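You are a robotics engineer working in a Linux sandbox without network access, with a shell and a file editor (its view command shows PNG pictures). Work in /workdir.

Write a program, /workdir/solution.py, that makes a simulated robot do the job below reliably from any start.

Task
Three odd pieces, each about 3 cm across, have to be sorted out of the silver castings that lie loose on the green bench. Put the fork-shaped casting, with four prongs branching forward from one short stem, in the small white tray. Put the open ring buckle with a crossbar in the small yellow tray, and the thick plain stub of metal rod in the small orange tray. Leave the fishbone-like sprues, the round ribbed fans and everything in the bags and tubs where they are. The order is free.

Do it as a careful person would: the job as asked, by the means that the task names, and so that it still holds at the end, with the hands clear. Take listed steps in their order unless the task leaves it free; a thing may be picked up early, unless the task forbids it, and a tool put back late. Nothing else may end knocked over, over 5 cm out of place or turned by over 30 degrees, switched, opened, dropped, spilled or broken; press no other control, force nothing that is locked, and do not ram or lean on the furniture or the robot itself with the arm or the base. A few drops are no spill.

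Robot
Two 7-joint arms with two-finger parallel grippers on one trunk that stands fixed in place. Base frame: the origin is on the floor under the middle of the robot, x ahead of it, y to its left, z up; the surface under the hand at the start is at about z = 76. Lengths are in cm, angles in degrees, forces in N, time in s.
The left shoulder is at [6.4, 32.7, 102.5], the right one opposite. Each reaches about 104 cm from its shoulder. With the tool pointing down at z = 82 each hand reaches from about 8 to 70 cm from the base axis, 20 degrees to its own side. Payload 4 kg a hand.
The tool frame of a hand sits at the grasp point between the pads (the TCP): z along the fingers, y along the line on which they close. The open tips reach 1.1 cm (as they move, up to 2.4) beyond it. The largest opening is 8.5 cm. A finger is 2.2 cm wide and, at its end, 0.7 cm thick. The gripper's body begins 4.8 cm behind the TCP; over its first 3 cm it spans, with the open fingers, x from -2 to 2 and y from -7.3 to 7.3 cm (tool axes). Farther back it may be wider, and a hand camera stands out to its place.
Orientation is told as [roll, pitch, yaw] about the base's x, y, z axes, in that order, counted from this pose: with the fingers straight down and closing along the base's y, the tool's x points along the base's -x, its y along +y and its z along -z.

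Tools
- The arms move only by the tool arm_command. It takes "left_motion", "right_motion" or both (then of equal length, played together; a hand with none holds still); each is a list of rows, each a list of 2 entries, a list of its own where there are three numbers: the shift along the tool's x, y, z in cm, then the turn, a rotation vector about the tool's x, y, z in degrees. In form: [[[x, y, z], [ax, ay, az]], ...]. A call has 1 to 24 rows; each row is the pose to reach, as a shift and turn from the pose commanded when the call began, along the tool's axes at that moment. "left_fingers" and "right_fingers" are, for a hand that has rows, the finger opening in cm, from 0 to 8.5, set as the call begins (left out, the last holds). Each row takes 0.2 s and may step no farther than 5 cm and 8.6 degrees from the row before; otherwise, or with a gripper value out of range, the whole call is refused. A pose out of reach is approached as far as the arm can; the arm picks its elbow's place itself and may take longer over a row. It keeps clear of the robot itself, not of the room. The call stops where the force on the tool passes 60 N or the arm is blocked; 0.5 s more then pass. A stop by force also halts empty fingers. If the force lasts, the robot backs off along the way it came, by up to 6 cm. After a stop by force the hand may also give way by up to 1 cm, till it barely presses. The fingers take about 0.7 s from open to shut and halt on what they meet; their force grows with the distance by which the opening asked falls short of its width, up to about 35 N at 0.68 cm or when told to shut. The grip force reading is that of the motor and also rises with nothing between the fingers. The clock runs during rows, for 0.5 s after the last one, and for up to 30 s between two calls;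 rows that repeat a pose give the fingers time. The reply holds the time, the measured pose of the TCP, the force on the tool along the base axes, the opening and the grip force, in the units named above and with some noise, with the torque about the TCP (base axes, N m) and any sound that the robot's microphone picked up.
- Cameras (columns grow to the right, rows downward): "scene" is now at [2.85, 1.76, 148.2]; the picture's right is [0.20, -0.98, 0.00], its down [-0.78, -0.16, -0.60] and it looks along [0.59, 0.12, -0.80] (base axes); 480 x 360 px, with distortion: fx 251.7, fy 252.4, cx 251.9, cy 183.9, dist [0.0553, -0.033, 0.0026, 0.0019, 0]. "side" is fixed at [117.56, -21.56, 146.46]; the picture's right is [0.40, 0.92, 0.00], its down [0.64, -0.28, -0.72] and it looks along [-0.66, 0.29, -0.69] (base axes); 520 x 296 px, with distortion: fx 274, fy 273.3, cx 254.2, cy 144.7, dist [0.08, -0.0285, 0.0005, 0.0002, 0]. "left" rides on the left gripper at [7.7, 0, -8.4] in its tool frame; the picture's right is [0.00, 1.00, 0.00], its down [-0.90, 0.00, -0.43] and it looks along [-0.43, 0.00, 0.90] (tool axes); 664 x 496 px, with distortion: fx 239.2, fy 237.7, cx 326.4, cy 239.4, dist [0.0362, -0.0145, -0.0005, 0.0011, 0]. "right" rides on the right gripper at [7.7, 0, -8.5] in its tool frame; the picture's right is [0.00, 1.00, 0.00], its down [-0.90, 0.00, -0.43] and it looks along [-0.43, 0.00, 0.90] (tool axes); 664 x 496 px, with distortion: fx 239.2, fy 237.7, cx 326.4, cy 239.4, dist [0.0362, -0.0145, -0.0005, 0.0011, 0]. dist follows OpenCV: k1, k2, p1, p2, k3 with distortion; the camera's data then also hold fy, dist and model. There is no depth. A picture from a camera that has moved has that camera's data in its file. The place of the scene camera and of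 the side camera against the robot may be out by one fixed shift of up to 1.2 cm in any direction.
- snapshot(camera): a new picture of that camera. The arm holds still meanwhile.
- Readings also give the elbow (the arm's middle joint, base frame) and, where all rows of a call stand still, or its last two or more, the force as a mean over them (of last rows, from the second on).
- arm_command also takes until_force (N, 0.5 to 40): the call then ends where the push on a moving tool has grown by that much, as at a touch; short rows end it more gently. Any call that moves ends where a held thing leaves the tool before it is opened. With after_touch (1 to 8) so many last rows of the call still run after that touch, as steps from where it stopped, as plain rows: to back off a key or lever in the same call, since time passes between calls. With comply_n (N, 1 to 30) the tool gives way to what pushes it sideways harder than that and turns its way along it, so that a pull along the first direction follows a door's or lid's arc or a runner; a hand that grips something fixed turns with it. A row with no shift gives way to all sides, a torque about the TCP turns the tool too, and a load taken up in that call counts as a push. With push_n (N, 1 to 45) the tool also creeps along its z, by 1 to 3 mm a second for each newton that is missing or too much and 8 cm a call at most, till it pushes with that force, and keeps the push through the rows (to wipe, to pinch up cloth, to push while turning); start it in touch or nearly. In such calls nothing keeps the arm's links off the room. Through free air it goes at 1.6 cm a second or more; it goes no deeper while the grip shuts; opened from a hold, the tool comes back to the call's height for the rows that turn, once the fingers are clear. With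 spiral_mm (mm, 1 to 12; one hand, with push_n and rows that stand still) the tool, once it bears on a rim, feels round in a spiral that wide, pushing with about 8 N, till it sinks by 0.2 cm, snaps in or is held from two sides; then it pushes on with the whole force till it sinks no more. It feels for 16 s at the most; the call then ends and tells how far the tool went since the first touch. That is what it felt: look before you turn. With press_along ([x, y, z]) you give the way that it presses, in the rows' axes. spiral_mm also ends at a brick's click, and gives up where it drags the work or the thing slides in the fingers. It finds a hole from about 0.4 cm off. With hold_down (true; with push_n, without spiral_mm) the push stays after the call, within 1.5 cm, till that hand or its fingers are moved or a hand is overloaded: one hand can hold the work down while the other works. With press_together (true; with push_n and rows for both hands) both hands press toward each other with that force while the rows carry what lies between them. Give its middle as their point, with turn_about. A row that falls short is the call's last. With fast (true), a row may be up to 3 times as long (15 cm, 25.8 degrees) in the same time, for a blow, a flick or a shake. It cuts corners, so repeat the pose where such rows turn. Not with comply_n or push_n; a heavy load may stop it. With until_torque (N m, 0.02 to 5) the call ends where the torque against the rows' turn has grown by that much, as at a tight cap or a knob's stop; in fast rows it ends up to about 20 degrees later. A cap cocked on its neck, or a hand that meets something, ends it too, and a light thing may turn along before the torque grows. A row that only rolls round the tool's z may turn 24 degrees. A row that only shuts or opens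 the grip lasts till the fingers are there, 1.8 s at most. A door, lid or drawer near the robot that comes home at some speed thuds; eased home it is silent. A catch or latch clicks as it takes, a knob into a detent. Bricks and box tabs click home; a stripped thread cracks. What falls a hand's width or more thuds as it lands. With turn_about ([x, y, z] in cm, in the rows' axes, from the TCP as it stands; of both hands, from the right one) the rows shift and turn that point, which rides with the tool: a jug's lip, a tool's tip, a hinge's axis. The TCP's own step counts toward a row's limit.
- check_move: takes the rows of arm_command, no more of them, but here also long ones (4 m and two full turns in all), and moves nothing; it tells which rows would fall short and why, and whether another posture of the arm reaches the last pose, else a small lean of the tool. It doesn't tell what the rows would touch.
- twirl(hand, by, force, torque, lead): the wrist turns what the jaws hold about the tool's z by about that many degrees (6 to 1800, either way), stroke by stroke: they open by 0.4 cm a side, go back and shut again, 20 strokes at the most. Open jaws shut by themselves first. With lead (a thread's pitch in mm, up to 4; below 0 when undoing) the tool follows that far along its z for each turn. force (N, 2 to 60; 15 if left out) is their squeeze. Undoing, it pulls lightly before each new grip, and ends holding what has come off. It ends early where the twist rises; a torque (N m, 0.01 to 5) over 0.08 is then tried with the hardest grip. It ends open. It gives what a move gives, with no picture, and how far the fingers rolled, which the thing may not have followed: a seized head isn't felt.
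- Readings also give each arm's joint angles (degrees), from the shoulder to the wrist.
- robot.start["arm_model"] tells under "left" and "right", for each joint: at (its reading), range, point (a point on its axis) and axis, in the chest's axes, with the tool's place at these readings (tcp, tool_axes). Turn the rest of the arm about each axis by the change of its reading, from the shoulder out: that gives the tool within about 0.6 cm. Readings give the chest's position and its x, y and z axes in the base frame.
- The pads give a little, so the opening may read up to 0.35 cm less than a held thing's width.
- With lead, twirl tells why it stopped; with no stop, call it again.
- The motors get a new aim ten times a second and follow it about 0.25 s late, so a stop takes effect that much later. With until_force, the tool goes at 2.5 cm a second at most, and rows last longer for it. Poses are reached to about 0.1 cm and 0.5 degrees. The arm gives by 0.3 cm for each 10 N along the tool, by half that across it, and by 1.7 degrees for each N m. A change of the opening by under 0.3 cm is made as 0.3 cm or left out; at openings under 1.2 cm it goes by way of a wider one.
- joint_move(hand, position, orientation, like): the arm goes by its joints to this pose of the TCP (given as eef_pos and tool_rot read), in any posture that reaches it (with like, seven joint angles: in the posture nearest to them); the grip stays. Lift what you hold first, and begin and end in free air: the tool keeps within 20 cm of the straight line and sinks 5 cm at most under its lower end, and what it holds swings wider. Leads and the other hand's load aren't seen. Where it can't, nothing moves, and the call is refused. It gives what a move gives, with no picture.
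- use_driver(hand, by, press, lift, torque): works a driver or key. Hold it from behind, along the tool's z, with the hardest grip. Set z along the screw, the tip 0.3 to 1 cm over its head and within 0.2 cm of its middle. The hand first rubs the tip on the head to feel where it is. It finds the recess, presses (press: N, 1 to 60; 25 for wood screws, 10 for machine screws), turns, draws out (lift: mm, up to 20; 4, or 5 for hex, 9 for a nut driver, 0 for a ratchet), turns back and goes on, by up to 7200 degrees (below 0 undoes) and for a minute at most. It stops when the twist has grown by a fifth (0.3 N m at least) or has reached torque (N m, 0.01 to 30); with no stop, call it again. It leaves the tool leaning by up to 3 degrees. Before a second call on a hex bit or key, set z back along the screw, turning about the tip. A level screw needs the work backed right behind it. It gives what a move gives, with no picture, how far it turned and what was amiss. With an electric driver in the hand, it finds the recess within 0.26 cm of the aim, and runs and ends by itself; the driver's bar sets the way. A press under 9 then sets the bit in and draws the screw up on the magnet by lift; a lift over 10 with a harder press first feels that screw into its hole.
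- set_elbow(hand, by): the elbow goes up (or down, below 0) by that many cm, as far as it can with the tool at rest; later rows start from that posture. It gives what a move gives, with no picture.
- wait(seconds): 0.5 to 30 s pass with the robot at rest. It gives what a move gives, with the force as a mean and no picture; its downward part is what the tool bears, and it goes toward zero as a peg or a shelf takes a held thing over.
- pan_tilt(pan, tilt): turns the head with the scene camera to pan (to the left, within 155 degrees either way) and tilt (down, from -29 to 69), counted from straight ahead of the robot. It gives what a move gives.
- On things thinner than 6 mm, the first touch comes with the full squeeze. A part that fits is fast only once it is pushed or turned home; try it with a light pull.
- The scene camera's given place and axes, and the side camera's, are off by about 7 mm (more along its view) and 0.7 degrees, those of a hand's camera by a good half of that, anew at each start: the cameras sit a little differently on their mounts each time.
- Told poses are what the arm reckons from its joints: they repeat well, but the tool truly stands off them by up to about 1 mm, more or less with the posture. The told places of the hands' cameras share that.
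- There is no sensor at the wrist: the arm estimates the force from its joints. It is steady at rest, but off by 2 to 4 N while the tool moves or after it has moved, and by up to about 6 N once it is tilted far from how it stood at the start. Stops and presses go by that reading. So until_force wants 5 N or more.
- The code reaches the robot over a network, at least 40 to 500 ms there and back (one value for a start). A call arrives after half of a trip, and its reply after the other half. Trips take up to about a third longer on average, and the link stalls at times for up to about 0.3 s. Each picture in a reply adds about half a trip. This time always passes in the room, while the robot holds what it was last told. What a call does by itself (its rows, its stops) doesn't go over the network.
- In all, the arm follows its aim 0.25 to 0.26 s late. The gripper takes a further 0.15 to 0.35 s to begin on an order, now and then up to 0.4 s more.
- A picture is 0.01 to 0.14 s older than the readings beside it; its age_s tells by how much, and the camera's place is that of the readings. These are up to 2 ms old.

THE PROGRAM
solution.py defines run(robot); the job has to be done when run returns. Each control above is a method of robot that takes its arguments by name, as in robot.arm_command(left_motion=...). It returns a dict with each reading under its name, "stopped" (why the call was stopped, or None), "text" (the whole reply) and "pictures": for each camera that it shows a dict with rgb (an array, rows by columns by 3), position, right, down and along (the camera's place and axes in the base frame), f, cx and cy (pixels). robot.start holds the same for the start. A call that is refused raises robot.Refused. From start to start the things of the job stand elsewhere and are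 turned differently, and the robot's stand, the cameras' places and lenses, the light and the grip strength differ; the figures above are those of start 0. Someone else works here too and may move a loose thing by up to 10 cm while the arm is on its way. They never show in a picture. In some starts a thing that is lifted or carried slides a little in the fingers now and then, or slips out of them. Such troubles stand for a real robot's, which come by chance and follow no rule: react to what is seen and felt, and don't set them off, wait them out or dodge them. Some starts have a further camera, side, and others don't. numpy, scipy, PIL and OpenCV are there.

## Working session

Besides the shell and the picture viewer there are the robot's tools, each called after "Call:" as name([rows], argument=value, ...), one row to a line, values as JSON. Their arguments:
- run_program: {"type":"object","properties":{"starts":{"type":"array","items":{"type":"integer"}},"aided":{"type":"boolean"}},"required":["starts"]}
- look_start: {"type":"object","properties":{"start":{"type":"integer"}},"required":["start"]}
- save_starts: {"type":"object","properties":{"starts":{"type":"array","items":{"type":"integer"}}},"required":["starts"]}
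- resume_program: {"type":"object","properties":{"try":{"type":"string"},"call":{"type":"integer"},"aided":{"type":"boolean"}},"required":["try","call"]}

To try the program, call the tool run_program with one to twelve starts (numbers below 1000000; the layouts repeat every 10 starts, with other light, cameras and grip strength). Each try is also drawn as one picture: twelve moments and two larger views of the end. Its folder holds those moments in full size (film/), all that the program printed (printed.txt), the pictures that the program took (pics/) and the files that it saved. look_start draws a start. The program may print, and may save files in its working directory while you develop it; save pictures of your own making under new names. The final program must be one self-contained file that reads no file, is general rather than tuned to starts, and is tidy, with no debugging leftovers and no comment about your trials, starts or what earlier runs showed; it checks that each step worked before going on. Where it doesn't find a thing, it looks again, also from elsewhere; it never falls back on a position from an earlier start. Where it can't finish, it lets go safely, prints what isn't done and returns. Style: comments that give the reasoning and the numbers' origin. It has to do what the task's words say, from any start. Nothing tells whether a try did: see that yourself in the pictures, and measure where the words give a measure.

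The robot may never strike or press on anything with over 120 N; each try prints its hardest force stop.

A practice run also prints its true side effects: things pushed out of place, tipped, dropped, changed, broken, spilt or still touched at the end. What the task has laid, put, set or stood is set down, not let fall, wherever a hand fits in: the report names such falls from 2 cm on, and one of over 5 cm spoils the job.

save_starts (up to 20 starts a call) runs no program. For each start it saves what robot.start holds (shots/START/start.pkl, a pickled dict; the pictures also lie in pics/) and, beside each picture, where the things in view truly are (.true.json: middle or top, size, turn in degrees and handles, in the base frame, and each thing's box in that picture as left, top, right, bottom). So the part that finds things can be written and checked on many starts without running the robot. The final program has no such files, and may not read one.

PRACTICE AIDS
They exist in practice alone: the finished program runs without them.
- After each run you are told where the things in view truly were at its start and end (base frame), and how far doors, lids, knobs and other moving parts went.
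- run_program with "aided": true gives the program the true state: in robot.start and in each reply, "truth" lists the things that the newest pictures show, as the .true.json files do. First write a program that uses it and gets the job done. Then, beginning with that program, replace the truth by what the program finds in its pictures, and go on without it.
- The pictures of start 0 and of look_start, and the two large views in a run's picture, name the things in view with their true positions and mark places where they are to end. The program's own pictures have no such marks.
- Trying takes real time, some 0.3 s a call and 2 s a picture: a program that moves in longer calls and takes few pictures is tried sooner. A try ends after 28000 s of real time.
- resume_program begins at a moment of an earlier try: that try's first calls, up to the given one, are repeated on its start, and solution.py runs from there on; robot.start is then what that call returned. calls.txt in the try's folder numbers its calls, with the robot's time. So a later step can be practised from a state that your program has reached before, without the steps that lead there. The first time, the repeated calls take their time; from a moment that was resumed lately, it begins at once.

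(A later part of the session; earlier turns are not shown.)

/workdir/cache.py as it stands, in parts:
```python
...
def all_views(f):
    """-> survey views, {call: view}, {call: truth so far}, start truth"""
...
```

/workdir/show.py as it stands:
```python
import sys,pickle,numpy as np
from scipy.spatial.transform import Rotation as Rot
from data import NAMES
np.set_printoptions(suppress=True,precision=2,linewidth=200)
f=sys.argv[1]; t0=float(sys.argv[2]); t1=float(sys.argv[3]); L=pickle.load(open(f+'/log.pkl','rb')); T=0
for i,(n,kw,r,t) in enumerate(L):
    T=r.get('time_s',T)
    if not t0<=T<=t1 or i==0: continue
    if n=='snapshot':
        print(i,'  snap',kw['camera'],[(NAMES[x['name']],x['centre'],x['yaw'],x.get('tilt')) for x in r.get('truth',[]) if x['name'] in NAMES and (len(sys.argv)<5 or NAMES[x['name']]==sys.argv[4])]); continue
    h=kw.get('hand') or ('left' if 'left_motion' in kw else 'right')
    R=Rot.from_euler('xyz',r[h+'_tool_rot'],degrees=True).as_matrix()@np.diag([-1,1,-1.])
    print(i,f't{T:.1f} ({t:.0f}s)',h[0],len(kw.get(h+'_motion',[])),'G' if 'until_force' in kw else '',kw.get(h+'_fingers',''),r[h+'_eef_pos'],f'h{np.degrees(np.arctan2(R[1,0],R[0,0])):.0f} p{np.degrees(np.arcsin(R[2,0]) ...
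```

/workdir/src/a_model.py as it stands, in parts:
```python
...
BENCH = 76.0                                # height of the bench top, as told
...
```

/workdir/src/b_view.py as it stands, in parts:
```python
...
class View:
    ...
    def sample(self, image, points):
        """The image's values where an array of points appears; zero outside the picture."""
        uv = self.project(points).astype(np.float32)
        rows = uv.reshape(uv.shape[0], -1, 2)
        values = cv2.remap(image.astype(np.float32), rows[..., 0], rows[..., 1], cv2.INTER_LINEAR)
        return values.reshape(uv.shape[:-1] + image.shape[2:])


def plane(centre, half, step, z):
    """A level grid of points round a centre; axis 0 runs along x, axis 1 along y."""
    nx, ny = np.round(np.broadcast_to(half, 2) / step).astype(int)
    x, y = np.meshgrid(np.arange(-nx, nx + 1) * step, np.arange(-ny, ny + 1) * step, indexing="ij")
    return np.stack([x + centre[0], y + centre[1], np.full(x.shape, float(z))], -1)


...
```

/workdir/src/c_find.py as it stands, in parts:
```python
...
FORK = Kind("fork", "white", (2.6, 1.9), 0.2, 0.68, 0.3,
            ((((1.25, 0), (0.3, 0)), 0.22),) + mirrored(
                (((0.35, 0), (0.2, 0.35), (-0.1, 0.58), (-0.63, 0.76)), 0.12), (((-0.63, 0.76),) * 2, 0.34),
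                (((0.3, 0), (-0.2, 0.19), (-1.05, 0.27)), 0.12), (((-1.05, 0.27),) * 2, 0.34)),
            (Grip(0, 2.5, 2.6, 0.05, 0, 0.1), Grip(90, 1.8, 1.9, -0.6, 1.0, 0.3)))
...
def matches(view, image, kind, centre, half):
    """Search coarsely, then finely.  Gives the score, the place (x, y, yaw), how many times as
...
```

Call:
run_program(starts=[31,32,34,35,36,39,40,43,48,47], aided=true)

```text
start 31: the program ran to its end; ended at 308 s after 136 calls; force stops 0; side effects: none; picture: runs/010_start31/film.png
truly, at the start (base frame, cm): four-prong sprue middle [69.7, -8.4, 76.2], turned -168.0 degrees; sorting tray middle [39.9, 20.7, 77.6], turned -66.0 degrees; runner stub middle [73.6, 13.1, 76.3], turned 95.0 degrees; sorting tray middle [79.0, -8.0, 77.6], turned 0.0 degrees; ring buckle middle [69.5, 4.9, 76.2], turned 175.0 degrees; sorting tray middle [81.0, 6.0, 77.6], turned -90.0 degrees; large fan pendant middle [58.4, 33.5, 79.1], turned -88.0 degrees; large fan pendant middle [58.8, 33.7, 78.7], turned 63.0 degrees; large fan pendant middle [58.5, 33.9, 78.4], turned 41.0 degrees; large fan pendant middle [58.2, 33.6, 78.0], turned 131.0 degrees; large fan pendant middle [50.8, 38.2, 78.0], turned 80.0 degrees; large fan pendant middle [58.5, 33.8, 77.6], turned -84.0 degrees; large fan pendant middle [62.3, 36.0, 80.2], turned 123.0 degrees; large fan pendant middle [50.9, 38.3, 77.7], turned -128.0 degrees; large fan pendant middle [58.4, 33.6, 77.3], turned 103.0 degrees; large fan pendant middle [50.9, 38.1, 77.3], turned -91.0 degrees
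truly, at the end (base frame, cm): four-prong sprue middle [38.7, 20.2, 76.4], turned 180.0 degrees; sorting tray middle [39.9, 20.7, 77.6], turned -66.0 degrees; runner stub middle [77.5, -8.1, 76.6], turned 156.0 degrees; sorting tray middle [79.0, -8.0, 77.6], turned 0.0 degrees; ring buckle middle [80.7, 6.0, 76.4], turned -110.0 degrees; sorting tray middle [81.0, 6.0, 77.6], turned -90.0 degrees; stud sprue middle [41.4, -36.5, 76.9], turned 62.0 degrees; stud sprue middle [41.4, -37.5, 76.6], turned -78.0 degrees; stud sprue middle [41.2, -37.3, 76.2], turned 123.0 degrees; large fan pendant middle [50.9, 46.9, 78.8], turned -92.0 degrees; stud sprue middle [40.1, -33.7, 76.9], turned -114.0 degrees; large fan pendant middle [51.1, 46.8, 78.4], turned 160.0 degrees; stud sprue middle [40.1, -34.4, 76.6], turned -78.0 degrees; large fan pendant middle [51.0, 46.9, 78.0], turned -9.0 degrees; flat plastic pouch middle [44.1, -35.3, 76.9]; stud sprue middle [40.7, -34.2, 76.2], turned -64.0 degrees
  survey w[ 39.8  20.5 114. ] y[81.  6. 90.] o[79. -8.  0.] rod [73.6 13.1 96. ] ring[ 69.6   5.  176. ] fork[ 69.8  -8.4 191. ]
  t52 ring buckle left turn 0 [ 69.6   5.  176. ] [86.  0.]
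ring buckle: it does not lie as it did
  t98 ring buckle left turn 0 [ 64.8   1.  163. ] [73.  0.]
ring buckle: stopped in row 5 (left hand): the held thing left the tool; the commanded pose is now the measured one
  t128 ring buckle left turn 0 [ 65.8   2.  144. ] [-126.    0.]
ring buckle: set down in the yellow tray
  t164 rod stub left turn 90 [73.4 12.9 96. ] [-84.   6.]
rod stub: set down in the orange tray
  t194 fork right turn 90 [ 69.8  -8.6 193. ] [13.  0.]
fork: it is not to be seen in its tray
  survey w[ 40.   20.5 114. ] y[81.  6. 90.] o[79. -8.  0.] rod [ 77.7  -8.1 156. ] ring[ 80.9   6.2 248. ] fork[ 38.7  19.8 178. ]
rod stub: is in the orange tray
ring buckle: is in the yellow tray
fork: is in the white tray
real 500 in calls 409 calls 137

start 32: the program ran to its end; ended at 672 s after 293 calls; force stops 0; side effects: none; picture: runs/010_start32/film.png
truly, at the start (base frame, cm): four-prong sprue middle [64.4, 0.3, 76.2], turned 89.0 degrees; sorting tray middle [36.7, 12.1, 77.6], turned -119.0 degrees; runner stub middle [64.0, -13.7, 76.3], turned 109.0 degrees; sorting tray middle [74.0, -18.0, 77.6], turned 0.0 degrees; ring buckle middle [68.6, -1.4, 76.2], turned 113.0 degrees; sorting tray middle [76.0, -4.0, 77.6], turned -90.0 degrees; hoop sprue middle [43.3, -22.6, 77.7], turned -30.0 degrees; long stud sprue middle [47.7, -27.0, 76.9], turned 74.0 degrees; short hoop sprue middle [40.8, -26.5, 77.4], turned -51.0 degrees; hoop sprue middle [42.6, -26.3, 76.7], turned -39.0 degrees; hoop sprue middle [43.5, -28.7, 76.5], turned -14.0 degrees; short hoop sprue middle [46.4, -26.0, 76.5], turned 25.0 degrees; bud sprue middle [49.2, -22.9, 77.2], turned 149.0 degrees; long stud sprue middle [41.7, -21.2, 77.7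], turned -162.0 degrees; long stud sprue middle [52.2, -37.7, 78.3], turned 116.0 degrees; bud sprue middle [45.4, -22.5, 76.9], turned 92.0 degrees
truly, at the end (base frame, cm): sorting tray middle [36.7, 12.1, 77.6], turned -119.0 degrees; runner stub middle [74.0, -17.9, 76.6], turned 85.0 degrees; sorting tray middle [74.0, -18.0, 77.6], turned 0.0 degrees; ring buckle middle [75.2, -3.5, 76.4], turned 5.0 degrees; sorting tray middle [75.5, -3.6, 77.6], turned -102.0 degrees; stud sprue middle [36.4, -46.5, 76.9], turned 62.0 degrees; stud sprue middle [35.1, -43.7, 76.9], turned -114.0 degrees; stud sprue middle [35.1, -44.4, 76.6], turned -78.0 degrees; flat plastic pouch middle [39.1, -45.3, 76.9]; stud sprue middle [36.4, -47.5, 76.6], turned -78.0 degrees; stud sprue middle [40.9, -43.2, 77.2], turned 25.0 degrees; stud sprue middle [41.7, -45.8, 77.2], turned 160.0 degrees; stud sprue middle [35.7, -44.2, 76.2], turned -64.0 degrees; stud sprue middle [36.2, -47.3, 76.2], turned 123.0 degrees; stud sprue middle [41.2, -44.4, 76.8], turned -136.0 degrees; stud sprue middle [42.2, -46.4, 76.8], turned 166.0 degrees
: stopped in row 4 (left hand): the force on the tool changed by as much as was asked; the commanded pose now lies on the row's line, as far along as the tool got
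  t258 ring buckle left turn 0 [70.7  0.9 82. ] [-8.  2.]
ring buckle: stopped in row 4 (left hand): the force on the tool changed by as much as was asked; the commanded pose now lies on the row's line, as far along as the tool got
  t281 ring buckle left turn 0 [70.7  0.9 81. ] [-9.  2.]
ring buckle: stopped in row 4 (left hand): the force on the tool changed by as much as was asked; the commanded pose now lies on the row's line, as far along as the tool got
  t302 ring buckle left turn 0 [70.7  0.9 81. ] [-9.  2.]
ring buckle: stopped in row 4 (left hand): the force on the tool changed by as much as was asked; the commanded pose now lies on the row's line, as far along as the tool got
  t323 ring buckle right turn 0 [70.7  1.  83. ] [-7. 36.]
ring buckle: stopped in row 5 (right hand): the force on the tool changed by as much as was asked; the commanded pose now lies on the row's line, as far along as the tool got
  survey w[36.8 12.  63. ] y[76.2 -4.2 90. ] o[ 74. -18.   0.] rod [ 74.2 -18.   84. ] ring[70.9  0.9 82. ] fork[ 37.1  11.1 182. ]
  t410 ring buckle right turn 90 [70.9  0.9 82. ] [82. 10.]
ring buckle: stopped in row 4 (right hand): the force on the tool changed by as much as was asked; the commanded pose now lies on the row's line, as far along as the tool got
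  t452 ring buckle right turn 0 [71.   0.9 83. ] [-7. 34.]
ring buckle: stopped in row 5 (right hand): the force on the tool changed by as much as was asked; the commanded pose now lies on the row's line, as far along as the tool got
  t475 ring buckle right turn 90 [71.   0.9 82. ] [-98.  -8.]
ring buckle: stopped in row 4 (right hand): the force on the tool changed by as much as was asked; the commanded pose now lies on the row's line, as far along as the tool got
  t504 ring buckle left turn 90 [71.   0.9 82. ] [-98.  12.]
ring buckle: it slipped out of the fingers
  t550 ring buckle left turn 90 [ 70.8   2.8 336. ] [-24.   0.]
ring buckle: it does not lie as it did
  t568 ring buckle left turn 90 [ 70.8   2.8 337. ] [-23.   0.]
ring buckle: set down in the yellow tray
  survey w[36.8 12.  60. ] y[75.5 -3.8 78. ] o[ 74. -18.   0.] rod [ 74.2 -18.   84. ] ring[75.3 -3.6  4. ] fork[37.7 11.4 66. ]
rod stub: is in the orange tray
ring buckle: is in the yellow tray
fork: is in the white tray
real 1175 in calls 1038 calls 294

start 34: the program ran to its end; ended at 252 s after 117 calls; force stops 0; side effects: none; picture: runs/010_start34/film.png
truly, at the start (base frame, cm): sorting tray middle [46.8, 8.2, 77.6], turned 166.0 degrees; runner stub middle [73.5, -10.7, 76.3], turned 117.0 degrees; sorting tray middle [84.0, -18.0, 77.6], turned 0.0 degrees; ring buckle middle [74.3, -18.0, 76.2], turned 152.0 degrees; sorting tray middle [84.1, -2.6, 77.6], turned 71.0 degrees; large fan pendant middle [55.8, 28.2, 78.0], turned 80.0 degrees; large fan pendant middle [55.9, 28.3, 77.7], turned -128.0 degrees; large fan pendant middle [63.4, 23.5, 79.1], turned -88.0 degrees; large fan pendant middle [55.9, 28.1, 77.3], turned -91.0 degrees; large fan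 pendant middle [55.9, 28.0, 76.9], turned 47.0 degrees; large fan pendant middle [63.7, 23.7, 78.7], turned 63.0 degrees; large fan pendant middle [63.5, 23.9, 78.4], turned 41.0 degrees; large fan pendant middle [55.9, 28.1, 76.6], turned -52.0 degrees; large fan pendant middle [63.1, 23.6, 78.0], turned 131.0 degrees; large fan pendant middle [55.9, 28.2, 76.2], turned 61.0 degrees; large fan pendant middle [67.3, 26.0, 80.2], turned 123.0 degrees
truly, at the end (base frame, cm): four-prong sprue middle [46.6, 8.3, 76.4], turned -16.0 degrees; sorting tray middle [46.8, 8.2, 77.6], turned 166.0 degrees; runner stub middle [83.7, -17.7, 76.6], turned -172.0 degrees; sorting tray middle [84.0, -18.0, 77.6], turned 0.0 degrees; ring buckle middle [84.0, -2.6, 76.4], turned -180.0 degrees; sorting tray middle [84.1, -2.6, 77.6], turned 71.0 degrees; stud sprue middle [45.1, -43.7, 76.9], turned -114.0 degrees; stud sprue middle [45.1, -44.4, 76.6], turned -78.0 degrees; stud sprue middle [46.4, -46.5, 76.9], turned 62.0 degrees; stud sprue middle [46.4, -47.5, 76.6], turned -78.0 degrees; stud sprue middle [45.7, -44.2, 76.2], turned -64.0 degrees; stud sprue middle [46.2, -47.3, 76.2], turned 123.0 degrees; flat plastic pouch middle [49.1, -45.3, 76.9]; stud sprue middle [50.9, -43.2, 77.2], turned 25.0 degrees; stud sprue middle [51.7, -45.8, 77.2], turned 160.0 degrees; stud sprue middle [51.2, -44.3, 76.8], turned -136.0 degrees
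  survey w[ 46.8   8.2 165. ] y[83.8 -2.5 72. ] o[ 83.5 -17.8   0. ] rod [ 73.3 -10.6 118. ] ring[ 74.1 -17.8 152. ] fork[74.9  3.5 -4. ]
  t45 rod stub right turn 90 [ 73.3 -10.6 118. ] [-62.   0.]
rod stub: the fingers closed on nothing
  t104 rod stub right turn 115 [ 75.9  -4.4 127. ] [-28.  14.]
rod stub: set down in the orange tray
  t134 ring buckle right turn 90 [ 74.1 -17.9 152. ] [-28.  10.]
ring buckle: set down in the yellow tray
  t162 fork right turn 0 [74.9  3.5 -4. ] [86. 28.]
fork: set down in the white tray
  survey w[ 46.8   8.2 165. ] y[83.8 -2.5 72. ] o[ 83.8 -17.8   0. ] rod [ 83.5 -17.6   8. ] ring[ 84.   -2.6 180. ] fork[ 46.6   8.6 343. ]
rod stub: is in the orange tray
ring buckle: is in the yellow tray
fork: is in the white tray
real 475 in calls 365 calls 118

start 35: the program ran to its end; ended at 423 s after 175 calls; force stops 0; side effects: none; picture: runs/010_start35/film.png
truly, at the start (base frame, cm): four-prong sprue middle [67.7, 4.9, 76.2], turned -6.0 degrees; sorting tray middle [42.0, 13.2, 77.6], turned -102.0 degrees; runner stub middle [67.3, -4.0, 76.3], turned -92.0 degrees; sorting tray middle [79.0, -18.0, 77.6], turned 0.0 degrees; ring buckle middle [70.0, -12.0, 76.2], turned -90.0 degrees; sorting tray middle [77.7, -2.5, 77.6], turned -116.0 degrees; large fan pendant middle [58.4, 23.5, 79.1], turned -88.0 degrees; large fan pendant middle [50.8, 28.2, 78.0], turned 80.0 degrees; large fan pendant middle [58.7, 23.7, 78.7], turned 63.0 degrees; large fan pendant middle [62.3, 26.0, 80.2], turned 123.0 degrees; large fan pendant middle [50.9, 28.3, 77.7], turned -128.0 degrees; large fan pendant middle [58.5, 23.9, 78.4], turned 41.0 degrees; large fan pendant middle [58.1, 23.6, 78.0], turned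 131.0 degrees; large fan pendant middle [50.9, 28.1, 77.3], turned -91.0 degrees; large fan pendant middle [58.5, 32.7, 79.8], turned 61.0 degrees; large fan pendant middle [50.9, 28.0, 76.9], turned 47.0 degrees
truly, at the end (base frame, cm): four-prong sprue middle [57.5, 4.0, 76.3], turned -40.0 degrees; sorting tray middle [42.0, 13.2, 77.6], turned -102.0 degrees; runner stub middle [79.1, -17.8, 76.6], turned 4.0 degrees; sorting tray middle [79.0, -18.0, 77.6], turned 0.0 degrees; ring buckle middle [77.7, -3.5, 76.4], turned -84.0 degrees; sorting tray middle [77.7, -2.5, 77.6], turned -116.0 degrees; stud sprue middle [40.1, -43.7, 76.9], turned -114.0 degrees; stud sprue middle [41.4, -46.5, 76.9], turned 62.0 degrees; stud sprue middle [40.1, -44.4, 76.6], turned -78.0 degrees; stud sprue middle [41.4, -47.5, 76.6], turned -78.0 degrees; stud sprue middle [40.7, -44.2, 76.2], turned -64.0 degrees; stud sprue middle [41.2, -47.3, 76.2], turned 123.0 degrees; flat plastic pouch middle [44.1, -45.3, 76.9]; stud sprue middle [45.9, -43.2, 77.2], turned 25.0 degrees; stud sprue middle [46.7, -45.8, 77.2], turned 160.0 degrees; stud sprue middle [46.2, -44.3, 76.8], turned -136.0 degrees
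  survey w[42.  13.2 78. ] y[77.5 -2.5 63. ] o[ 79.  -17.8   0. ] rod [67.2 -3.9 88. ] ring[ 70.  -11.9 270. ] fork[67.5  5.1 -6. ]
  t47 ring buckle right turn 0 [ 70.  -11.9 270. ] [-0. 10.]
ring buckle: set down in the yellow tray
  t107 rod stub right turn 90 [67.2 -3.9 88. ] [-92.  10.]
rod stub: set down in the orange tray
  t138 fork left turn 0 [67.5  5.1 -6. ] [-96.   0.]
fork: stopped in row 8 (left hand): the held thing left the tool; the commanded pose is now the measured one
  survey w[42.  13.2 78. ] y[77.8 -2.5 66. ] o[ 79.  -17.8   0. ] rod [ 79.1 -17.7   4. ] ring[ 77.7  -3.4 277. ]
  survey w[42.  13.2 78. ] y[77.8 -2.2 66. ] o[ 79.  -17.8   0. ] rod [ 79.2 -17.6   4. ] ring[ 77.8  -3.5 276. ]
  survey w[42.  13.2 78. ] y[77.5 -2.5 63. ] o[ 79.  -17.8   0. ] rod [ 79.1 -17.7   4. ] ring[ 77.8  -3.3 276. ]
  survey w[42.  13.2 78. ] y[77.5 -2.5 66. ] o[ 79.  -17.8   0. ] rod [ 79.1 -17.7   4. ] ring[ 77.8  -3.4 274. ]
rod stub: is in the orange tray
ring buckle: is in the yellow tray
fork: NOT DONE, is not seen in the white tray
real 954 in calls 824 calls 176

start 36: the program ran to its end; ended at 272 s after 127 calls; force stops 0; side effects: none; picture: runs/010_start36/film.png
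truly, at the start (base frame, cm): four-prong sprue middle [62.4, 4.9, 76.2], turned -161.0 degrees; sorting tray middle [41.8, 15.6, 77.6], turned -179.0 degrees; runner stub middle [63.0, -1.0, 76.3], turned -90.0 degrees; sorting tray middle [74.0, -13.0, 77.6], turned 0.0 degrees; ring buckle middle [68.6, -5.7, 76.2], turned -143.0 degrees; sorting tray middle [74.2, 3.7, 77.6], turned 7.0 degrees; stud sprue middle [47.2, -13.9, 77.6], turned 101.0 degrees; bud sprue middle [49.2, -17.9, 77.2], turned 149.0 degrees; small fan pendant middle [53.2, -18.4, 76.7], turned 153.0 degrees; hoop sprue middle [47.7, -16.3, 76.9], turned -177.0 degrees; short hoop sprue middle [48.9, -13.3, 77.1], turned 4.0 degrees; hoop sprue middle [51.0, -19.0, 76.6], turned -138.0 degrees; small fan pendant middle [51.9, -11.7, 77.2], turned 43.0 degrees; hoop sprue middle [43.3, -17.6, 77.7], turned -30.0 degrees; long stud sprue middle [47.7, -22.0, 76.9], turned 74.0 degrees; short hoop sprue middle [51.9, -14.3, 76.6], turned -149.0 degrees
truly, at the end (base frame, cm): sorting tray middle [41.8, 15.6, 77.6], turned -179.0 degrees; runner stub middle [73.8, -12.9, 76.6], turned -78.0 degrees; sorting tray middle [74.0, -13.0, 77.6], turned 0.0 degrees; ring buckle middle [72.4, 3.5, 76.4], turned 169.0 degrees; sorting tray middle [74.2, 3.7, 77.6], turned 7.0 degrees; stud sprue middle [36.4, -41.5, 76.9], turned 62.0 degrees; stud sprue middle [36.4, -42.5, 76.6], turned -78.0 degrees; large fan pendant middle [45.9, 42.0, 78.8], turned -92.0 degrees; stud sprue middle [35.1, -38.7, 76.9], turned -114.0 degrees; flat plastic pouch middle [39.1, -40.3, 76.9]; stud sprue middle [36.2, -42.3, 76.2], turned 123.0 degrees; stud sprue middle [35.1, -39.4, 76.6], turned -78.0 degrees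; stud sprue middle [41.7, -40.8, 77.2], turned 160.0 degrees; large fan pendant middle [46.1, 41.8, 78.4], turned 160.0 degrees; stud sprue middle [40.9, -38.2, 77.2], turned 25.0 degrees; stud sprue middle [35.7, -39.2, 76.2], turned -64.0 degrees
  survey w[42.  15.5  0. ] y[74.   3.8  6. ] o[ 74.  -12.8   0. ] rod [63.  -0.9 90. ] ring[ 68.6  -5.6 217. ] fork[ 62.5   4.9 199. ]
  t44 rod stub right turn 90 [63.  -0.9 90. ] [90.  2.]
rod stub: stopped in row 4 (right hand): the held thing left the tool; the commanded pose is now the measured one
  t103 rod stub right turn 90 [65.1 -3.  92. ] [92.  8.]
rod stub: set down in the orange tray
  t133 fork left turn 90 [ 62.4   5.1 199. ] [-161.    0.]
fork: it is not to be seen in its tray
  t177 ring buckle right turn 0 [ 68.6  -5.4 218. ] [128.   0.]
ring buckle: set down in the yellow tray
  survey w[42.  15.5  0. ] y[74.2  3.8  6. ] o[ 74.  -12.8   0. ] rod [ 73.9 -12.7 103. ] ring[ 72.5   3.8 167. ] fork[ 41.9  15.2 223. ]
rod stub: is in the orange tray
ring buckle: is in the yellow tray
fork: is in the white tray
real 503 in calls 404 calls 128

start 39: the program ran to its end; ended at 266 s after 104 calls; force stops 0; side effects: none; picture: runs/010_start39/film.png
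truly, at the start (base frame, cm): four-prong sprue middle [76.1, 9.4, 76.2], turned 47.0 degrees; sorting tray middle [46.6, 14.1, 77.6], turned -95.0 degrees; runner stub middle [78.2, 6.7, 76.3], turned 4.0 degrees; sorting tray middle [84.0, -13.0, 77.6], turned 0.0 degrees; ring buckle middle [72.7, 0.4, 76.2], turned -103.0 degrees; sorting tray middle [86.0, 1.0, 77.6], turned -90.0 degrees; large fan pendant middle [55.8, 33.2, 78.0], turned 80.0 degrees; large fan pendant middle [55.9, 33.3, 77.7], turned -128.0 degrees; large fan pendant middle [55.9, 33.1, 77.3], turned -91.0 degrees; large fan pendant middle [63.4, 28.5, 79.1], turned -88.0 degrees; large fan pendant middle [55.9, 33.0, 76.9], turned 47.0 degrees; large fan pendant middle [55.9, 33.1, 76.6], turned -52.0 degrees; large fan pendant middle [63.8, 28.7, 78.7], turned 63.0 degrees; large fan pendant middle [63.5, 28.9, 78.4], turned 41.0 degrees; large fan pendant middle [55.9, 33.2, 76.2], turned 61.0 degrees; large fan pendant middle [63.2, 28.6, 78.0], turned 131.0 degrees
truly, at the end (base frame, cm): four-prong sprue middle [46.4, 14.2, 76.4], turned 59.0 degrees; sorting tray middle [46.6, 14.1, 77.6], turned -95.0 degrees; runner stub middle [84.0, -12.7, 76.6], turned 5.0 degrees; sorting tray middle [84.0, -13.0, 77.6], turned 0.0 degrees; ring buckle middle [85.6, 1.0, 76.4], turned -90.0 degrees; sorting tray middle [86.0, 1.0, 77.6], turned -90.0 degrees; stud sprue middle [46.4, -41.5, 76.9], turned 62.0 degrees; stud sprue middle [45.1, -38.7, 76.9], turned -114.0 degrees; stud sprue middle [46.4, -42.5, 76.6], turned -78.0 degrees; stud sprue middle [45.1, -39.4, 76.6], turned -78.0 degrees; stud sprue middle [46.2, -42.3, 76.2], turned 123.0 degrees; stud sprue middle [45.7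, -39.2, 76.2], turned -64.0 degrees; flat plastic pouch middle [49.1, -40.3, 76.9]; stud sprue middle [50.9, -38.2, 77.2], turned 25.0 degrees; stud sprue middle [51.7, -40.8, 77.2], turned 160.0 degrees; stud sprue middle [51.2, -39.4, 76.8], turned -136.0 degrees
  survey w[46.5 14.  90. ] y[85.8  1.  90. ] o[ 84.  -12.8   0. ] rod [78.   6.9  4. ] ring[ 72.8   0.5 259. ] fork[75.9  9.4 47. ]
  t53 ring buckle left turn 0 [ 72.8   0.5 259. ] [-11.   8.]
ring buckle: set down in the yellow tray
  t114 rod stub right turn 90 [78.   6.9  4. ] [ 4. 24.]
rod stub: set down in the orange tray
  t156 fork left turn 0 [75.9  9.4 47. ] [-43.   8.]
fork: set down in the white tray
  survey w[46.8 14.  90. ] y[86.  1. 90.] o[ 84.  -12.8   0. ] rod [ 83.9 -12.5   4. ] ring[ 85.7   1.2 270. ] fork[46.5 14.2 60. ]
rod stub: is in the orange tray
ring buckle: is in the yellow tray
fork: is in the white tray
real 496 in calls 421 calls 105

start 40: the program ran to its end; ended at 235 s after 100 calls; force stops 0; side effects: none; picture: runs/010_start40/film.png
truly, at the start (base frame, cm): four-prong sprue middle [72.4, 15.4, 76.2], turned 174.0 degrees; sorting tray middle [47.0, 22.7, 77.6], turned 114.0 degrees; runner stub middle [75.5, 13.5, 76.3], turned -87.0 degrees; sorting tray middle [84.0, -8.0, 77.6], turned 0.0 degrees; ring buckle middle [74.3, 3.2, 76.2], turned -94.0 degrees; sorting tray middle [84.4, 6.9, 77.6], turned -174.0 degrees; hoop sprue middle [53.3, -12.6, 77.7], turned -30.0 degrees; long stud sprue middle [51.7, -11.2, 77.7], turned -162.0 degrees; stud sprue middle [57.2, -8.9, 77.6], turned 101.0 degrees; short hoop sprue middle [50.8, -16.5, 77.4], turned -51.0 degrees; hoop sprue middle [50.7, -14.1, 77.1], turned -97.0 degrees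; bud sprue middle [55.4, -12.5, 76.9], turned 92.0 degrees; hoop sprue middle [53.3, -10.9, 76.6], turned 112.0 degrees; hoop sprue middle [52.6, -16.3, 76.7], turned -39.0 degrees; hoop sprue middle [57.7, -11.3, 76.9], turned -177.0 degrees; bud sprue middle [59.2, -12.9, 77.2], turned 149.0 degrees
truly, at the end (base frame, cm): four-prong sprue middle [47.3, 22.6, 76.4], turned 137.0 degrees; sorting tray middle [47.0, 22.7, 77.6], turned 114.0 degrees; runner stub middle [82.4, -7.9, 76.6], turned -28.0 degrees; sorting tray middle [84.0, -8.0, 77.6], turned 0.0 degrees; ring buckle middle [84.2, 6.8, 76.4], turned -82.0 degrees; sorting tray middle [84.4, 6.9, 77.6], turned -174.0 degrees; stud sprue middle [46.4, -36.5, 76.9], turned 62.0 degrees; stud sprue middle [46.4, -37.5, 76.6], turned -78.0 degrees; stud sprue middle [46.2, -37.3, 76.2], turned 123.0 degrees; stud sprue middle [45.1, -33.7, 76.9], turned -114.0 degrees; stud sprue middle [45.1, -34.4, 76.6], turned -78.0 degrees; stud sprue middle [45.7, -34.2, 76.2], turned -64.0 degrees; flat plastic pouch middle [49.1, -35.3, 76.9]; large fan pendant middle [55.9, 46.9, 78.8], turned -92.0 degrees; stud sprue middle [51.7, -35.8, 77.2], turned 160.0 degrees; large fan pendant middle [56.1, 46.8, 78.4], turned 160.0 degrees
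  survey w[ 47.2  22.5 114. ] y[84.2  6.8  6. ] o[84. -8.  0.] rod [75.4 13.4 92. ] ring[ 74.3   3.3 266. ] fork[ 72.5  15.2 174. ]
  t48 ring buckle left turn 0 [ 74.3   3.3 266. ] [-4.  8.]
ring buckle: set down in the yellow tray
  t104 fork left turn 0 [ 72.5  15.2 174. ] [-96.   0.]
fork: set down in the white tray
  t142 rod stub left turn 90 [75.4 13.4 92. ] [-88.   6.]
rod stub: set down in the orange tray
  survey w[ 47.   22.5 114. ] y[84.2  6.8  6. ] o[84. -8.  0.] rod [ 82.4  -7.8 152. ] ring[ 84.3   7.  281. ] fork[ 47.4  22.5 135. ]
rod stub: is in the orange tray
ring buckle: is in the yellow tray
fork: is in the white tray
real 660 in calls 564 calls 101

start 43: the program ran to its end; ended at 454 s after 175 calls; force stops 0; side effects: none; picture: runs/010_start43/film.png
truly, at the start (base frame, cm): four-prong sprue middle [72.5, 9.2, 76.2], turned -79.0 degrees; sorting tray middle [42.3, 17.8, 77.6], turned 11.0 degrees; runner stub middle [70.6, 0.2, 76.3], turned -18.0 degrees; sorting tray middle [79.0, -13.0, 77.6], turned 0.0 degrees; ring buckle middle [69.6, -4.3, 76.2], turned -171.0 degrees; sorting tray middle [81.0, 1.0, 77.6], turned -90.0 degrees; short hoop sprue middle [45.8, -21.5, 77.4], turned -51.0 degrees; hoop sprue middle [48.3, -17.6, 77.7], turned -30.0 degrees; long stud sprue middle [46.7, -16.2, 77.7], turned -162.0 degrees; long stud sprue middle [52.7, -22.0, 76.9], turned 74.0 degrees; hoop sprue middle [47.6, -21.3, 76.7], turned -39.0 degrees; hoop sprue middle [45.7, -19.1, 77.1], turned -97.0 degrees; hoop sprue middle [48.5, -23.7, 76.5], turned -14.0 degrees; short hoop sprue middle [51.4, -21.0, 76.5], turned 25.0 degrees; bud sprue middle [50.4, -17.5, 76.9], turned 92.0 degrees; bud sprue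 middle [54.2, -17.9, 77.2], turned 149.0 degrees
truly, at the end (base frame, cm): four-prong sprue middle [57.8, 7.6, 76.5], turned -87.0 degrees; sorting tray middle [42.3, 17.8, 77.6], turned 11.0 degrees; runner stub middle [78.7, -12.7, 76.6], turned 5.0 degrees; sorting tray middle [79.0, -13.0, 77.6], turned 0.0 degrees; ring buckle middle [81.1, 1.3, 76.4], turned -110.0 degrees; sorting tray middle [81.0, 1.0, 77.6], turned -90.0 degrees; stud sprue middle [41.4, -41.5, 76.9], turned 62.0 degrees; stud sprue middle [41.4, -42.5, 76.6], turned -78.0 degrees; stud sprue middle [40.1, -38.7, 76.9], turned -114.0 degrees; stud sprue middle [40.1, -39.4, 76.6], turned -78.0 degrees; stud sprue middle [41.2, -42.3, 76.2], turned 123.0 degrees; flat plastic pouch middle [44.1, -40.3, 76.9]; stud sprue middle [40.7, -39.2, 76.2], turned -64.0 degrees; stud sprue middle [46.7, -40.8, 77.2], turned 160.0 degrees; large fan pendant middle [50.9, 41.9, 78.8], turned -92.0 degrees; stud sprue middle [45.9, -38.2, 77.2], turned 25.0 degrees
  survey w[42.2 17.8 12. ] y[81.   1.2 90. ] o[ 78.8 -12.8   0. ] rod [ 70.5   0.3 163. ] ring[ 69.5  -4.3 191. ] fork[ 72.3   9.4 281. ]
  t51 rod stub right turn 90 [ 70.5   0.3 163. ] [-17.   4.]
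rod stub: set down in the orange tray
  t117 ring buckle left turn 0 [ 69.5  -4.3 191. ] [-79.   8.]
ring buckle: set down in the yellow tray
  t156 fork left turn 90 [ 72.3   9.4 281. ] [-79.   0.]
fork: stopped in row 10 (left hand): the held thing left the tool; the commanded pose is now the measured one
  survey w[42.2 17.8 12. ] y[81.  1. 90.] o[ 79.  -12.8   0. ] rod [ 78.7 -12.6   6. ] ring[ 81.1   1.5 249. ]
  survey w[42.2 17.8 12. ] y[81.  1. 90.] o[ 79.  -12.8   0. ] rod [ 78.7 -12.5   6. ] ring[ 81.2   1.4 249. ]
  survey w[42.2 17.8 12. ] y[81.  1. 90.] o[ 79.  -12.8   0. ] rod [ 78.7 -12.6   6. ] ring[ 81.1   1.5 251. ]
  survey w[42.2 17.8 12. ] y[81.  1. 90.] o[ 79.  -12.8   0. ] rod [ 78.7 -12.6   6. ] ring[ 81.1   1.5 249. ]
rod stub: is in the orange tray
ring buckle: is in the yellow tray
fork: NOT DONE, is not seen in the white tray
real 816 in calls 685 calls 176

start 48: the program ran to its end; ended at 268 s after 118 calls; force stops 0; side effects: none; picture: runs/010_start48/film.png
truly, at the start (base frame, cm): four-prong sprue middle [73.1, -2.2, 76.2], turned -108.0 degrees; sorting tray middle [47.7, 15.3, 77.6], turned -84.0 degrees; runner stub middle [79.5, 9.3, 76.3], turned -92.0 degrees; sorting tray middle [84.0, -13.0, 77.6], turned 0.0 degrees; ring buckle middle [84.9, 9.5, 76.2], turned 55.0 degrees; sorting tray middle [85.9, -1.9, 77.6], turned -176.0 degrees; short hoop sprue middle [50.8, -21.5, 77.4], turned -51.0 degrees; long stud sprue middle [51.7, -16.2, 77.7], turned -162.0 degrees; hoop sprue middle [50.7, -19.1, 77.1], turned -97.0 degrees; short hoop sprue middle [48.7, -18.1, 76.6], turned 12.0 degrees; bud sprue middle [45.1, -12.3, 76.5], turned 31.0 degrees; hoop sprue middle [53.3, -17.6,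 77.7], turned -30.0 degrees; short hoop sprue middle [48.1, -12.4, 76.8], turned -175.0 degrees; short hoop sprue middle [48.8, -15.5, 76.2], turned -13.0 degrees; short hoop sprue middle [48.3, -22.7, 76.2], turned -120.0 degrees; hoop sprue middle [49.5, -23.4, 76.5], turned -126.0 degrees
truly, at the end (base frame, cm): four-prong sprue middle [46.6, 15.1, 76.4], turned -95.0 degrees; sorting tray middle [47.7, 15.3, 77.6], turned -84.0 degrees; runner stub middle [84.0, -12.2, 76.6], turned -118.0 degrees; sorting tray middle [84.0, -13.0, 77.6], turned 0.0 degrees; ring buckle middle [82.8, -2.0, 76.4], turned 82.0 degrees; sorting tray middle [85.9, -1.9, 77.6], turned -176.0 degrees; stud sprue middle [46.4, -41.5, 76.9], turned 62.0 degrees; stud sprue middle [45.1, -38.7, 76.9], turned -114.0 degrees; stud sprue middle [46.4, -42.5, 76.6], turned -78.0 degrees; stud sprue middle [45.1, -39.4, 76.6], turned -78.0 degrees; stud sprue middle [46.2, -42.3, 76.2], turned 123.0 degrees; stud sprue middle [45.7, -39.2, 76.2], turned -64.0 degrees; flat plastic pouch middle [49.1, -40.3, 76.9]; stud sprue middle [50.9, -38.2, 77.2], turned 25.0 degrees; stud sprue middle [51.7, -40.8, 77.2], turned 160.0 degrees; stud sprue middle [51.2, -39.3, 76.8], turned -136.0 degrees
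  survey w[47.8 15.2 96. ] y[86. -2.  0.] o[ 84. -13.   0.] rod [79.4  9.3 88. ] ring[85.   9.6 54. ] fork[ 73.1  -2.2 251. ]
  t47 fork right turn 0 [ 73.1  -2.2 251. ] [-19.   8.]
fork: set down in the white tray
  t114 rod stub right turn 65 [79.4  9.3 88. ] [63. 32.]
rod stub: set down in the orange tray
  t144 ring buckle left turn 0 [85.   9.6 54. ] [-36.  24.]
ring buckle: the fingers closed on nothing
  t174 ring buckle left turn 0 [84.7  8.9 58. ] [-32.  22.]
ring buckle: set down in the yellow tray
  survey w[47.8 15.2 96. ] y[85.8 -2.   0. ] o[ 84. -13.   0.] rod [ 84.2 -12.2  62. ] ring[83. -2. 81.] fork[ 46.4  14.9 270. ]
rod stub: is in the orange tray
ring buckle: is in the yellow tray
fork: is in the white tray
real 739 in calls 642 calls 119

start 47: the program ran to its end; ended at 270 s after 103 calls; force stops 0; side effects: none; picture: runs/010_start47/film.png
truly, at the start (base frame, cm): four-prong sprue middle [63.4, 10.4, 76.2], turned -161.0 degrees; sorting tray middle [41.2, 15.9, 77.6], turned -6.0 degrees; runner stub middle [62.8, 0.0, 76.3], turned 83.0 degrees; sorting tray middle [74.0, -13.0, 77.6], turned 0.0 degrees; ring buckle middle [67.2, 8.7, 76.2], turned 69.0 degrees; sorting tray middle [73.8, 0.0, 77.6], turned 169.0 degrees; large fan pendant middle [53.4, 28.5, 79.1], turned -88.0 degrees; large fan pendant middle [53.8, 28.7, 78.7], turned 63.0 degrees; large fan pendant middle [57.3, 31.0, 80.2], turned 123.0 degrees; large fan pendant middle [53.5, 28.9, 78.4], turned 41.0 degrees; large fan pendant middle [53.2, 28.6, 78.0], turned 131.0 degrees; large fan pendant middle [53.5, 28.8, 77.6], turned -84.0 degrees; large fan pendant middle [53.4, 28.6, 77.3], turned 103.0 degrees; large fan pendant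 middle [60.5, 33.5, 80.6], turned 30.0 degrees; large fan pendant middle [53.5, 28.7, 76.9], turned 0.0 degrees; large fan pendant middle [45.8, 33.2, 78.0], turned 80.0 degrees
truly, at the end (base frame, cm): sorting tray middle [41.2, 15.9, 77.6], turned -6.0 degrees; runner stub middle [74.1, -13.1, 76.6], turned -168.0 degrees; sorting tray middle [74.0, -13.0, 77.6], turned 0.0 degrees; ring buckle middle [73.7, 0.0, 76.4], turned 9.0 degrees; sorting tray middle [73.8, 0.0, 77.6], turned 169.0 degrees; stud sprue middle [36.4, -41.5, 76.9], turned 62.0 degrees; stud sprue middle [36.4, -42.5, 76.6], turned -78.0 degrees; large fan pendant middle [45.9, 41.9, 78.8], turned -92.0 degrees; stud sprue middle [35.1, -38.7, 76.9], turned -114.0 degrees; flat plastic pouch middle [39.1, -40.3, 76.9]; stud sprue middle [36.2, -42.3, 76.2], turned 123.0 degrees; stud sprue middle [35.1, -39.4, 76.6], turned -78.0 degrees; large fan pendant middle [46.1, 41.8, 78.4], turned 160.0 degrees; stud sprue middle [41.7, -40.8, 77.2], turned 160.0 degrees; stud sprue middle [40.9, -38.2, 77.2], turned 25.0 degrees; large fan pendant middle [46.0, 41.9, 78.0], turned -9.0 degrees
  survey w[ 41.2  15.8 174. ] y[ 73.8   0.  168. ] o[ 74. -13.   0.] rod [62.8 -0.  84. ] ring[67.2  8.7 68. ] fork[ 63.5  10.4 199. ]
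  t55 rod stub right turn 0 [62.8 -0.  84. ] [-6.  0.]
rod stub: set down in the orange tray
  t127 ring buckle left turn 0 [67.2  8.7 68. ] [-22.   0.]
ring buckle: set down in the yellow tray
  t168 fork left turn 0 [ 63.5  10.4 199. ] [-71.   0.]
fork: set down in the white tray
  survey w[ 41.2  16.  174. ] y[ 73.8   0.  168. ] o[ 74. -13.   0.] rod [ 74.1 -13.1  11. ] ring[73.9  0.   9. ] fork[ 41.2  15.9 176. ]
rod stub: is in the orange tray
ring buckle: is in the yellow tray
fork: is in the white tray
real 657 in calls 570 calls 104
```

```bash
cd /workdir; python show.py runs/010_start35 138 185 fork | cut -c1-200; python show.py runs/010_start43 156 200 fork | cut -c1-200
```

```text
58 t138.3 (1s) r 6   [76.61, -18.19, 96.96] h4 p10 F [1.6, -0.2, -1.0] w 1.69 0.0 
59 t144.4 (4s) r 13   [34.0, -46.06, 106.01] h45 p0 F [0.5, -1.2, -0.2] w 1.69 0.0 
60 t148.0 (3s) l 14   [66.75, 5.45, 96.68] h-96 p-0 F [0.3, -1.9, 1.2] w 8.53 0.1 
61 t150.2 (2s) l 1  4.5 [66.82, 5.44, 96.65] h-96 p-0 F [1.1, -0.6, 2.2] w 4.52 0.1 
62 t156.4 (25s) l 5 G  [67.56, 5.07, 82.83] h-96 p-0 F [1.5, -1.1, 2.7] w 4.52 0.2 
63   snap left [('fork', [67.7, 4.9, 76.2], -6.0, 0)]
64 t158.2 (10s) l 1  3.4000000000000004 [67.64, 5.04, 82.81] h-96 p0 F [2.1, 0.6, 2.6] w 3.43 0.0 
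65 t160.4 (29s) l 5 G  [67.63, 4.92, 78.89] h-96 p0 F [1.5, -0.3, 2.9] w 3.43 0.0 
66 t161.7 (23s) l 3 G  [67.77, 4.99, 78.28] h-96 p-0 F [1.8, 0.1, 4.5] w 3.41 0.1 
67 t163.2 (36s) l 1  2.2 [67.67, 4.96, 78.38] h-96 p-0 F [0.6, 0.1, 4.4] w 2.52 17.0 
68 t164.2 (24s) l 2   [67.67, 4.95, 78.38] h-96 p-0 F [0.6, 0.1, 4.4] w 2.52 17.2 
69 t165.9 (32s) l 5   [67.72, 5.01, 82.33] h-96 p-0 F [1.0, 0.3, 0.1] w 2.52 17.1 
70 t168.7 (11s) l 15   [54.25, 4.24, 82.33] h-124 p0 F [1.4, -0.4, 2.0] w 2.24 0.1 row 8 (left hand): the held thing left the tool; 
71 t170.0 (1s) l 1  3.4000000000000004 [54.26, 4.2, 82.35] h-124 p0 F [1.2, -0.1, 2.1] w 3.43 0.0 
72 t171.9 (2s) l 6   [54.22, 4.2, 97.02] h-124 p0 F [0.5, 0.4, 0.8] w 3.43 0.0 
73 t175.2 (3s) l 13   [45.2, 2.63, 97.0] h-31 p25 F [2.0, 0.0, 1.4] w 3.43 0.1 
74   snap left [('fork', [57.5, 4.0, 76.3], -40.0, 8)]
75 t176.8 (1s) l 3   [51.32, 12.96, 96.99] h-31 p25 F [0.6, -0.9, 1.7] w 3.43 0.1 
76   snap left [('fork', [57.5, 4.0, 76.3], -40.0, 8)]
77 t181.3 (3s) l 10   [33.91, 46.0, 106.11] h-45 p0 F [1.3, -1.4, 1.7] w 3.43 0.1 
78 t184.8 (3s) l 0   [33.96, 46.05, 106.06] h-45 p-0 F [0.9, -0.7, 1.4] w 3.43 0.0 
59 t156.0 (2s) l 6   [77.42, 2.72, 97.08] h-19 p20 F [2.8, -0.8, 2.0] w 3.2 0.1 
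60 t160.9 (3s) l 9   [69.04, 10.85, 96.93] h-79 p0 F [1.7, -0.3, 1.9] w 3.2 0.0 
61 t162.4 (1s) l 1  4.5 [69.05, 10.82, 96.92] h-79 p0 F [1.4, -0.5, 1.9] w 4.52 0.1 
62 t164.3 (2s) l 5   [72.46, 9.58, 83.05] h-79 p0 F [2.4, -0.1, 0.9] w 4.52 0.0 
63   snap left [('fork', [72.5, 9.2, 76.2], -79.0, 0)]
64 t166.4 (1s) l 1  2.7 [72.38, 9.66, 82.91] h-79 p-0 F [1.8, 0.0, 0.4] w 2.72 0.0 
65 t168.8 (14s) l 5 G  [72.38, 9.39, 78.8] h-79 p-0 F [0.1, -2.9, 0.6] w 2.72 0.1 
66 t170.2 (14s) l 3 G  [72.43, 9.44, 78.36] h-79 p0 F [-0.8, -3.3, 2.1] w 2.72 0.1 
67 t171.8 (8s) l 1  1.5 [72.43, 9.43, 78.41] h-79 p0 F [-0.4, -3.5, 2.4] w 1.8 17.7 
68 t173.0 (2s) l 2   [72.43, 9.43, 78.41] h-79 p0 F [-0.3, -3.3, 2.5] w 1.8 17.9 
69 t174.9 (10s) l 5   [72.43, 9.47, 82.42] h-79 p0 F [1.4, 0.3, -0.4] w 1.8 18.1 
70 t178.3 (4s) l 18   [54.61, 8.74, 82.39] h-88 p0 F [1.8, 1.7, 0.6] w 1.48 0.1 row 10 (left hand): the held thing left the tool;
71 t179.7 (1s) l 1  2.7 [54.59, 8.73, 82.41] h-88 p0 F [2.5, 1.2, 0.9] w 2.68 0.1 
72 t181.7 (2s) l 6   [54.59, 8.69, 96.98] h-88 p0 F [0.2, 0.5, -1.1] w 2.68 0.1 
73 t184.4 (2s) l 9   [45.65, 6.62, 96.99] h-26 p25 F [2.4, -0.2, 1.9] w 2.68 0.0 
74   snap left [('fork', [57.8, 7.6, 76.5], -87.0, 0)]
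75 t186.4 (2s) l 3   [50.99, 17.19, 97.08] h-27 p25 F [4.0, 0.5, 3.8] w 2.68 0.0 
76   snap left [('fork', [57.8, 7.6, 76.5], -87.0, 0)]
77 t191.3 (4s) l 9   [34.04, 45.95, 106.12] h-45 p0 F [2.6, -1.1, 0.5] w 2.68 0.0 
78 t195.4 (3s) l 0   [33.99, 46.0, 105.98] h-45 p-0 F [3.5, -1.5, 1.3] w 2.68 0.0 
79 t198.0 (3s) r 0   [34.02, -45.96, 105.96] h45 p-0 F [1.3, 0.1, 0.1] w 1.72 0.1 
80 t199.8 (2s) r 1  8.5 [34.02, -45.96, 105.96] h45 p-0 F [1.2, 0.1, 0.1] w 8.52 0.1 
```

```bash
cd /workdir && cat > t25.py <<'P'
exec(open('cache.py').read())
ims=[]
for f,idx,p in (('runs/010_start35',(74,76),(57.5,4)),('runs/010_start43',(74,76),(57.8,7.6))):
    S,V,TT,T=all_views(f); later=[i for i in V if i>idx[1]][:10]
    row=[]
    for i in (idx[0],later[2],later[9]):
        v=V[i]; g=plane(p,(12,12),.055,BENCH+.3); im=v.sample(v.rgb,g).astype(np.uint8)[::-1,::-1].copy(); cv2.circle(im,(218,218),40,(255,0,0),1); row.append(im)
    ims.append(np.hstack(row))
    for i in list(idx)+later:
        v=V[i]; print(f[-2:],i,[(round(float(a),2),b,round(float(c),2),round(float(d),2)) for a,b,c,d in matches(v,v.rgb.min(axis=2),FORK,np.array(p),1.0)])
cv2.imwrite('view/m.png',np.vstack(ims)[...,::-1])
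P
python t25.py
```

```text
35 74 []
35 76 []
35 82 []
35 84 []
35 86 []
35 88 []
35 90 []
35 94 []
35 96 []
35 98 []
35 100 []
35 102 [(0.5, array([ 57.39,   3.89, 317.  ]), 1.91, 0.63)]
43 74 []
43 76 [(0.54, array([ 57.8 ,   7.49, 272.  ]), 1.78, 0.38)]
43 82 [(0.53, array([ 57.65,   7.83, 272.  ]), 1.94, 0.43)]
43 84 []
43 86 []
43 88 []
43 90 [(0.46, array([ 57.2 ,   8.69, 270.  ]), 1.73, 0.44)]
43 94 [(0.47, array([57.2 ,  7.11, 28.  ]), 1.66, 0.32)]
43 96 [(0.49, array([ 57.35,   7.86, 174.  ]), 1.72, 0.43)]
43 98 []
43 100 []
43 102 [(0.51, array([ 57.54,   7.49, 272.  ]), 1.8, 0.36)]
```

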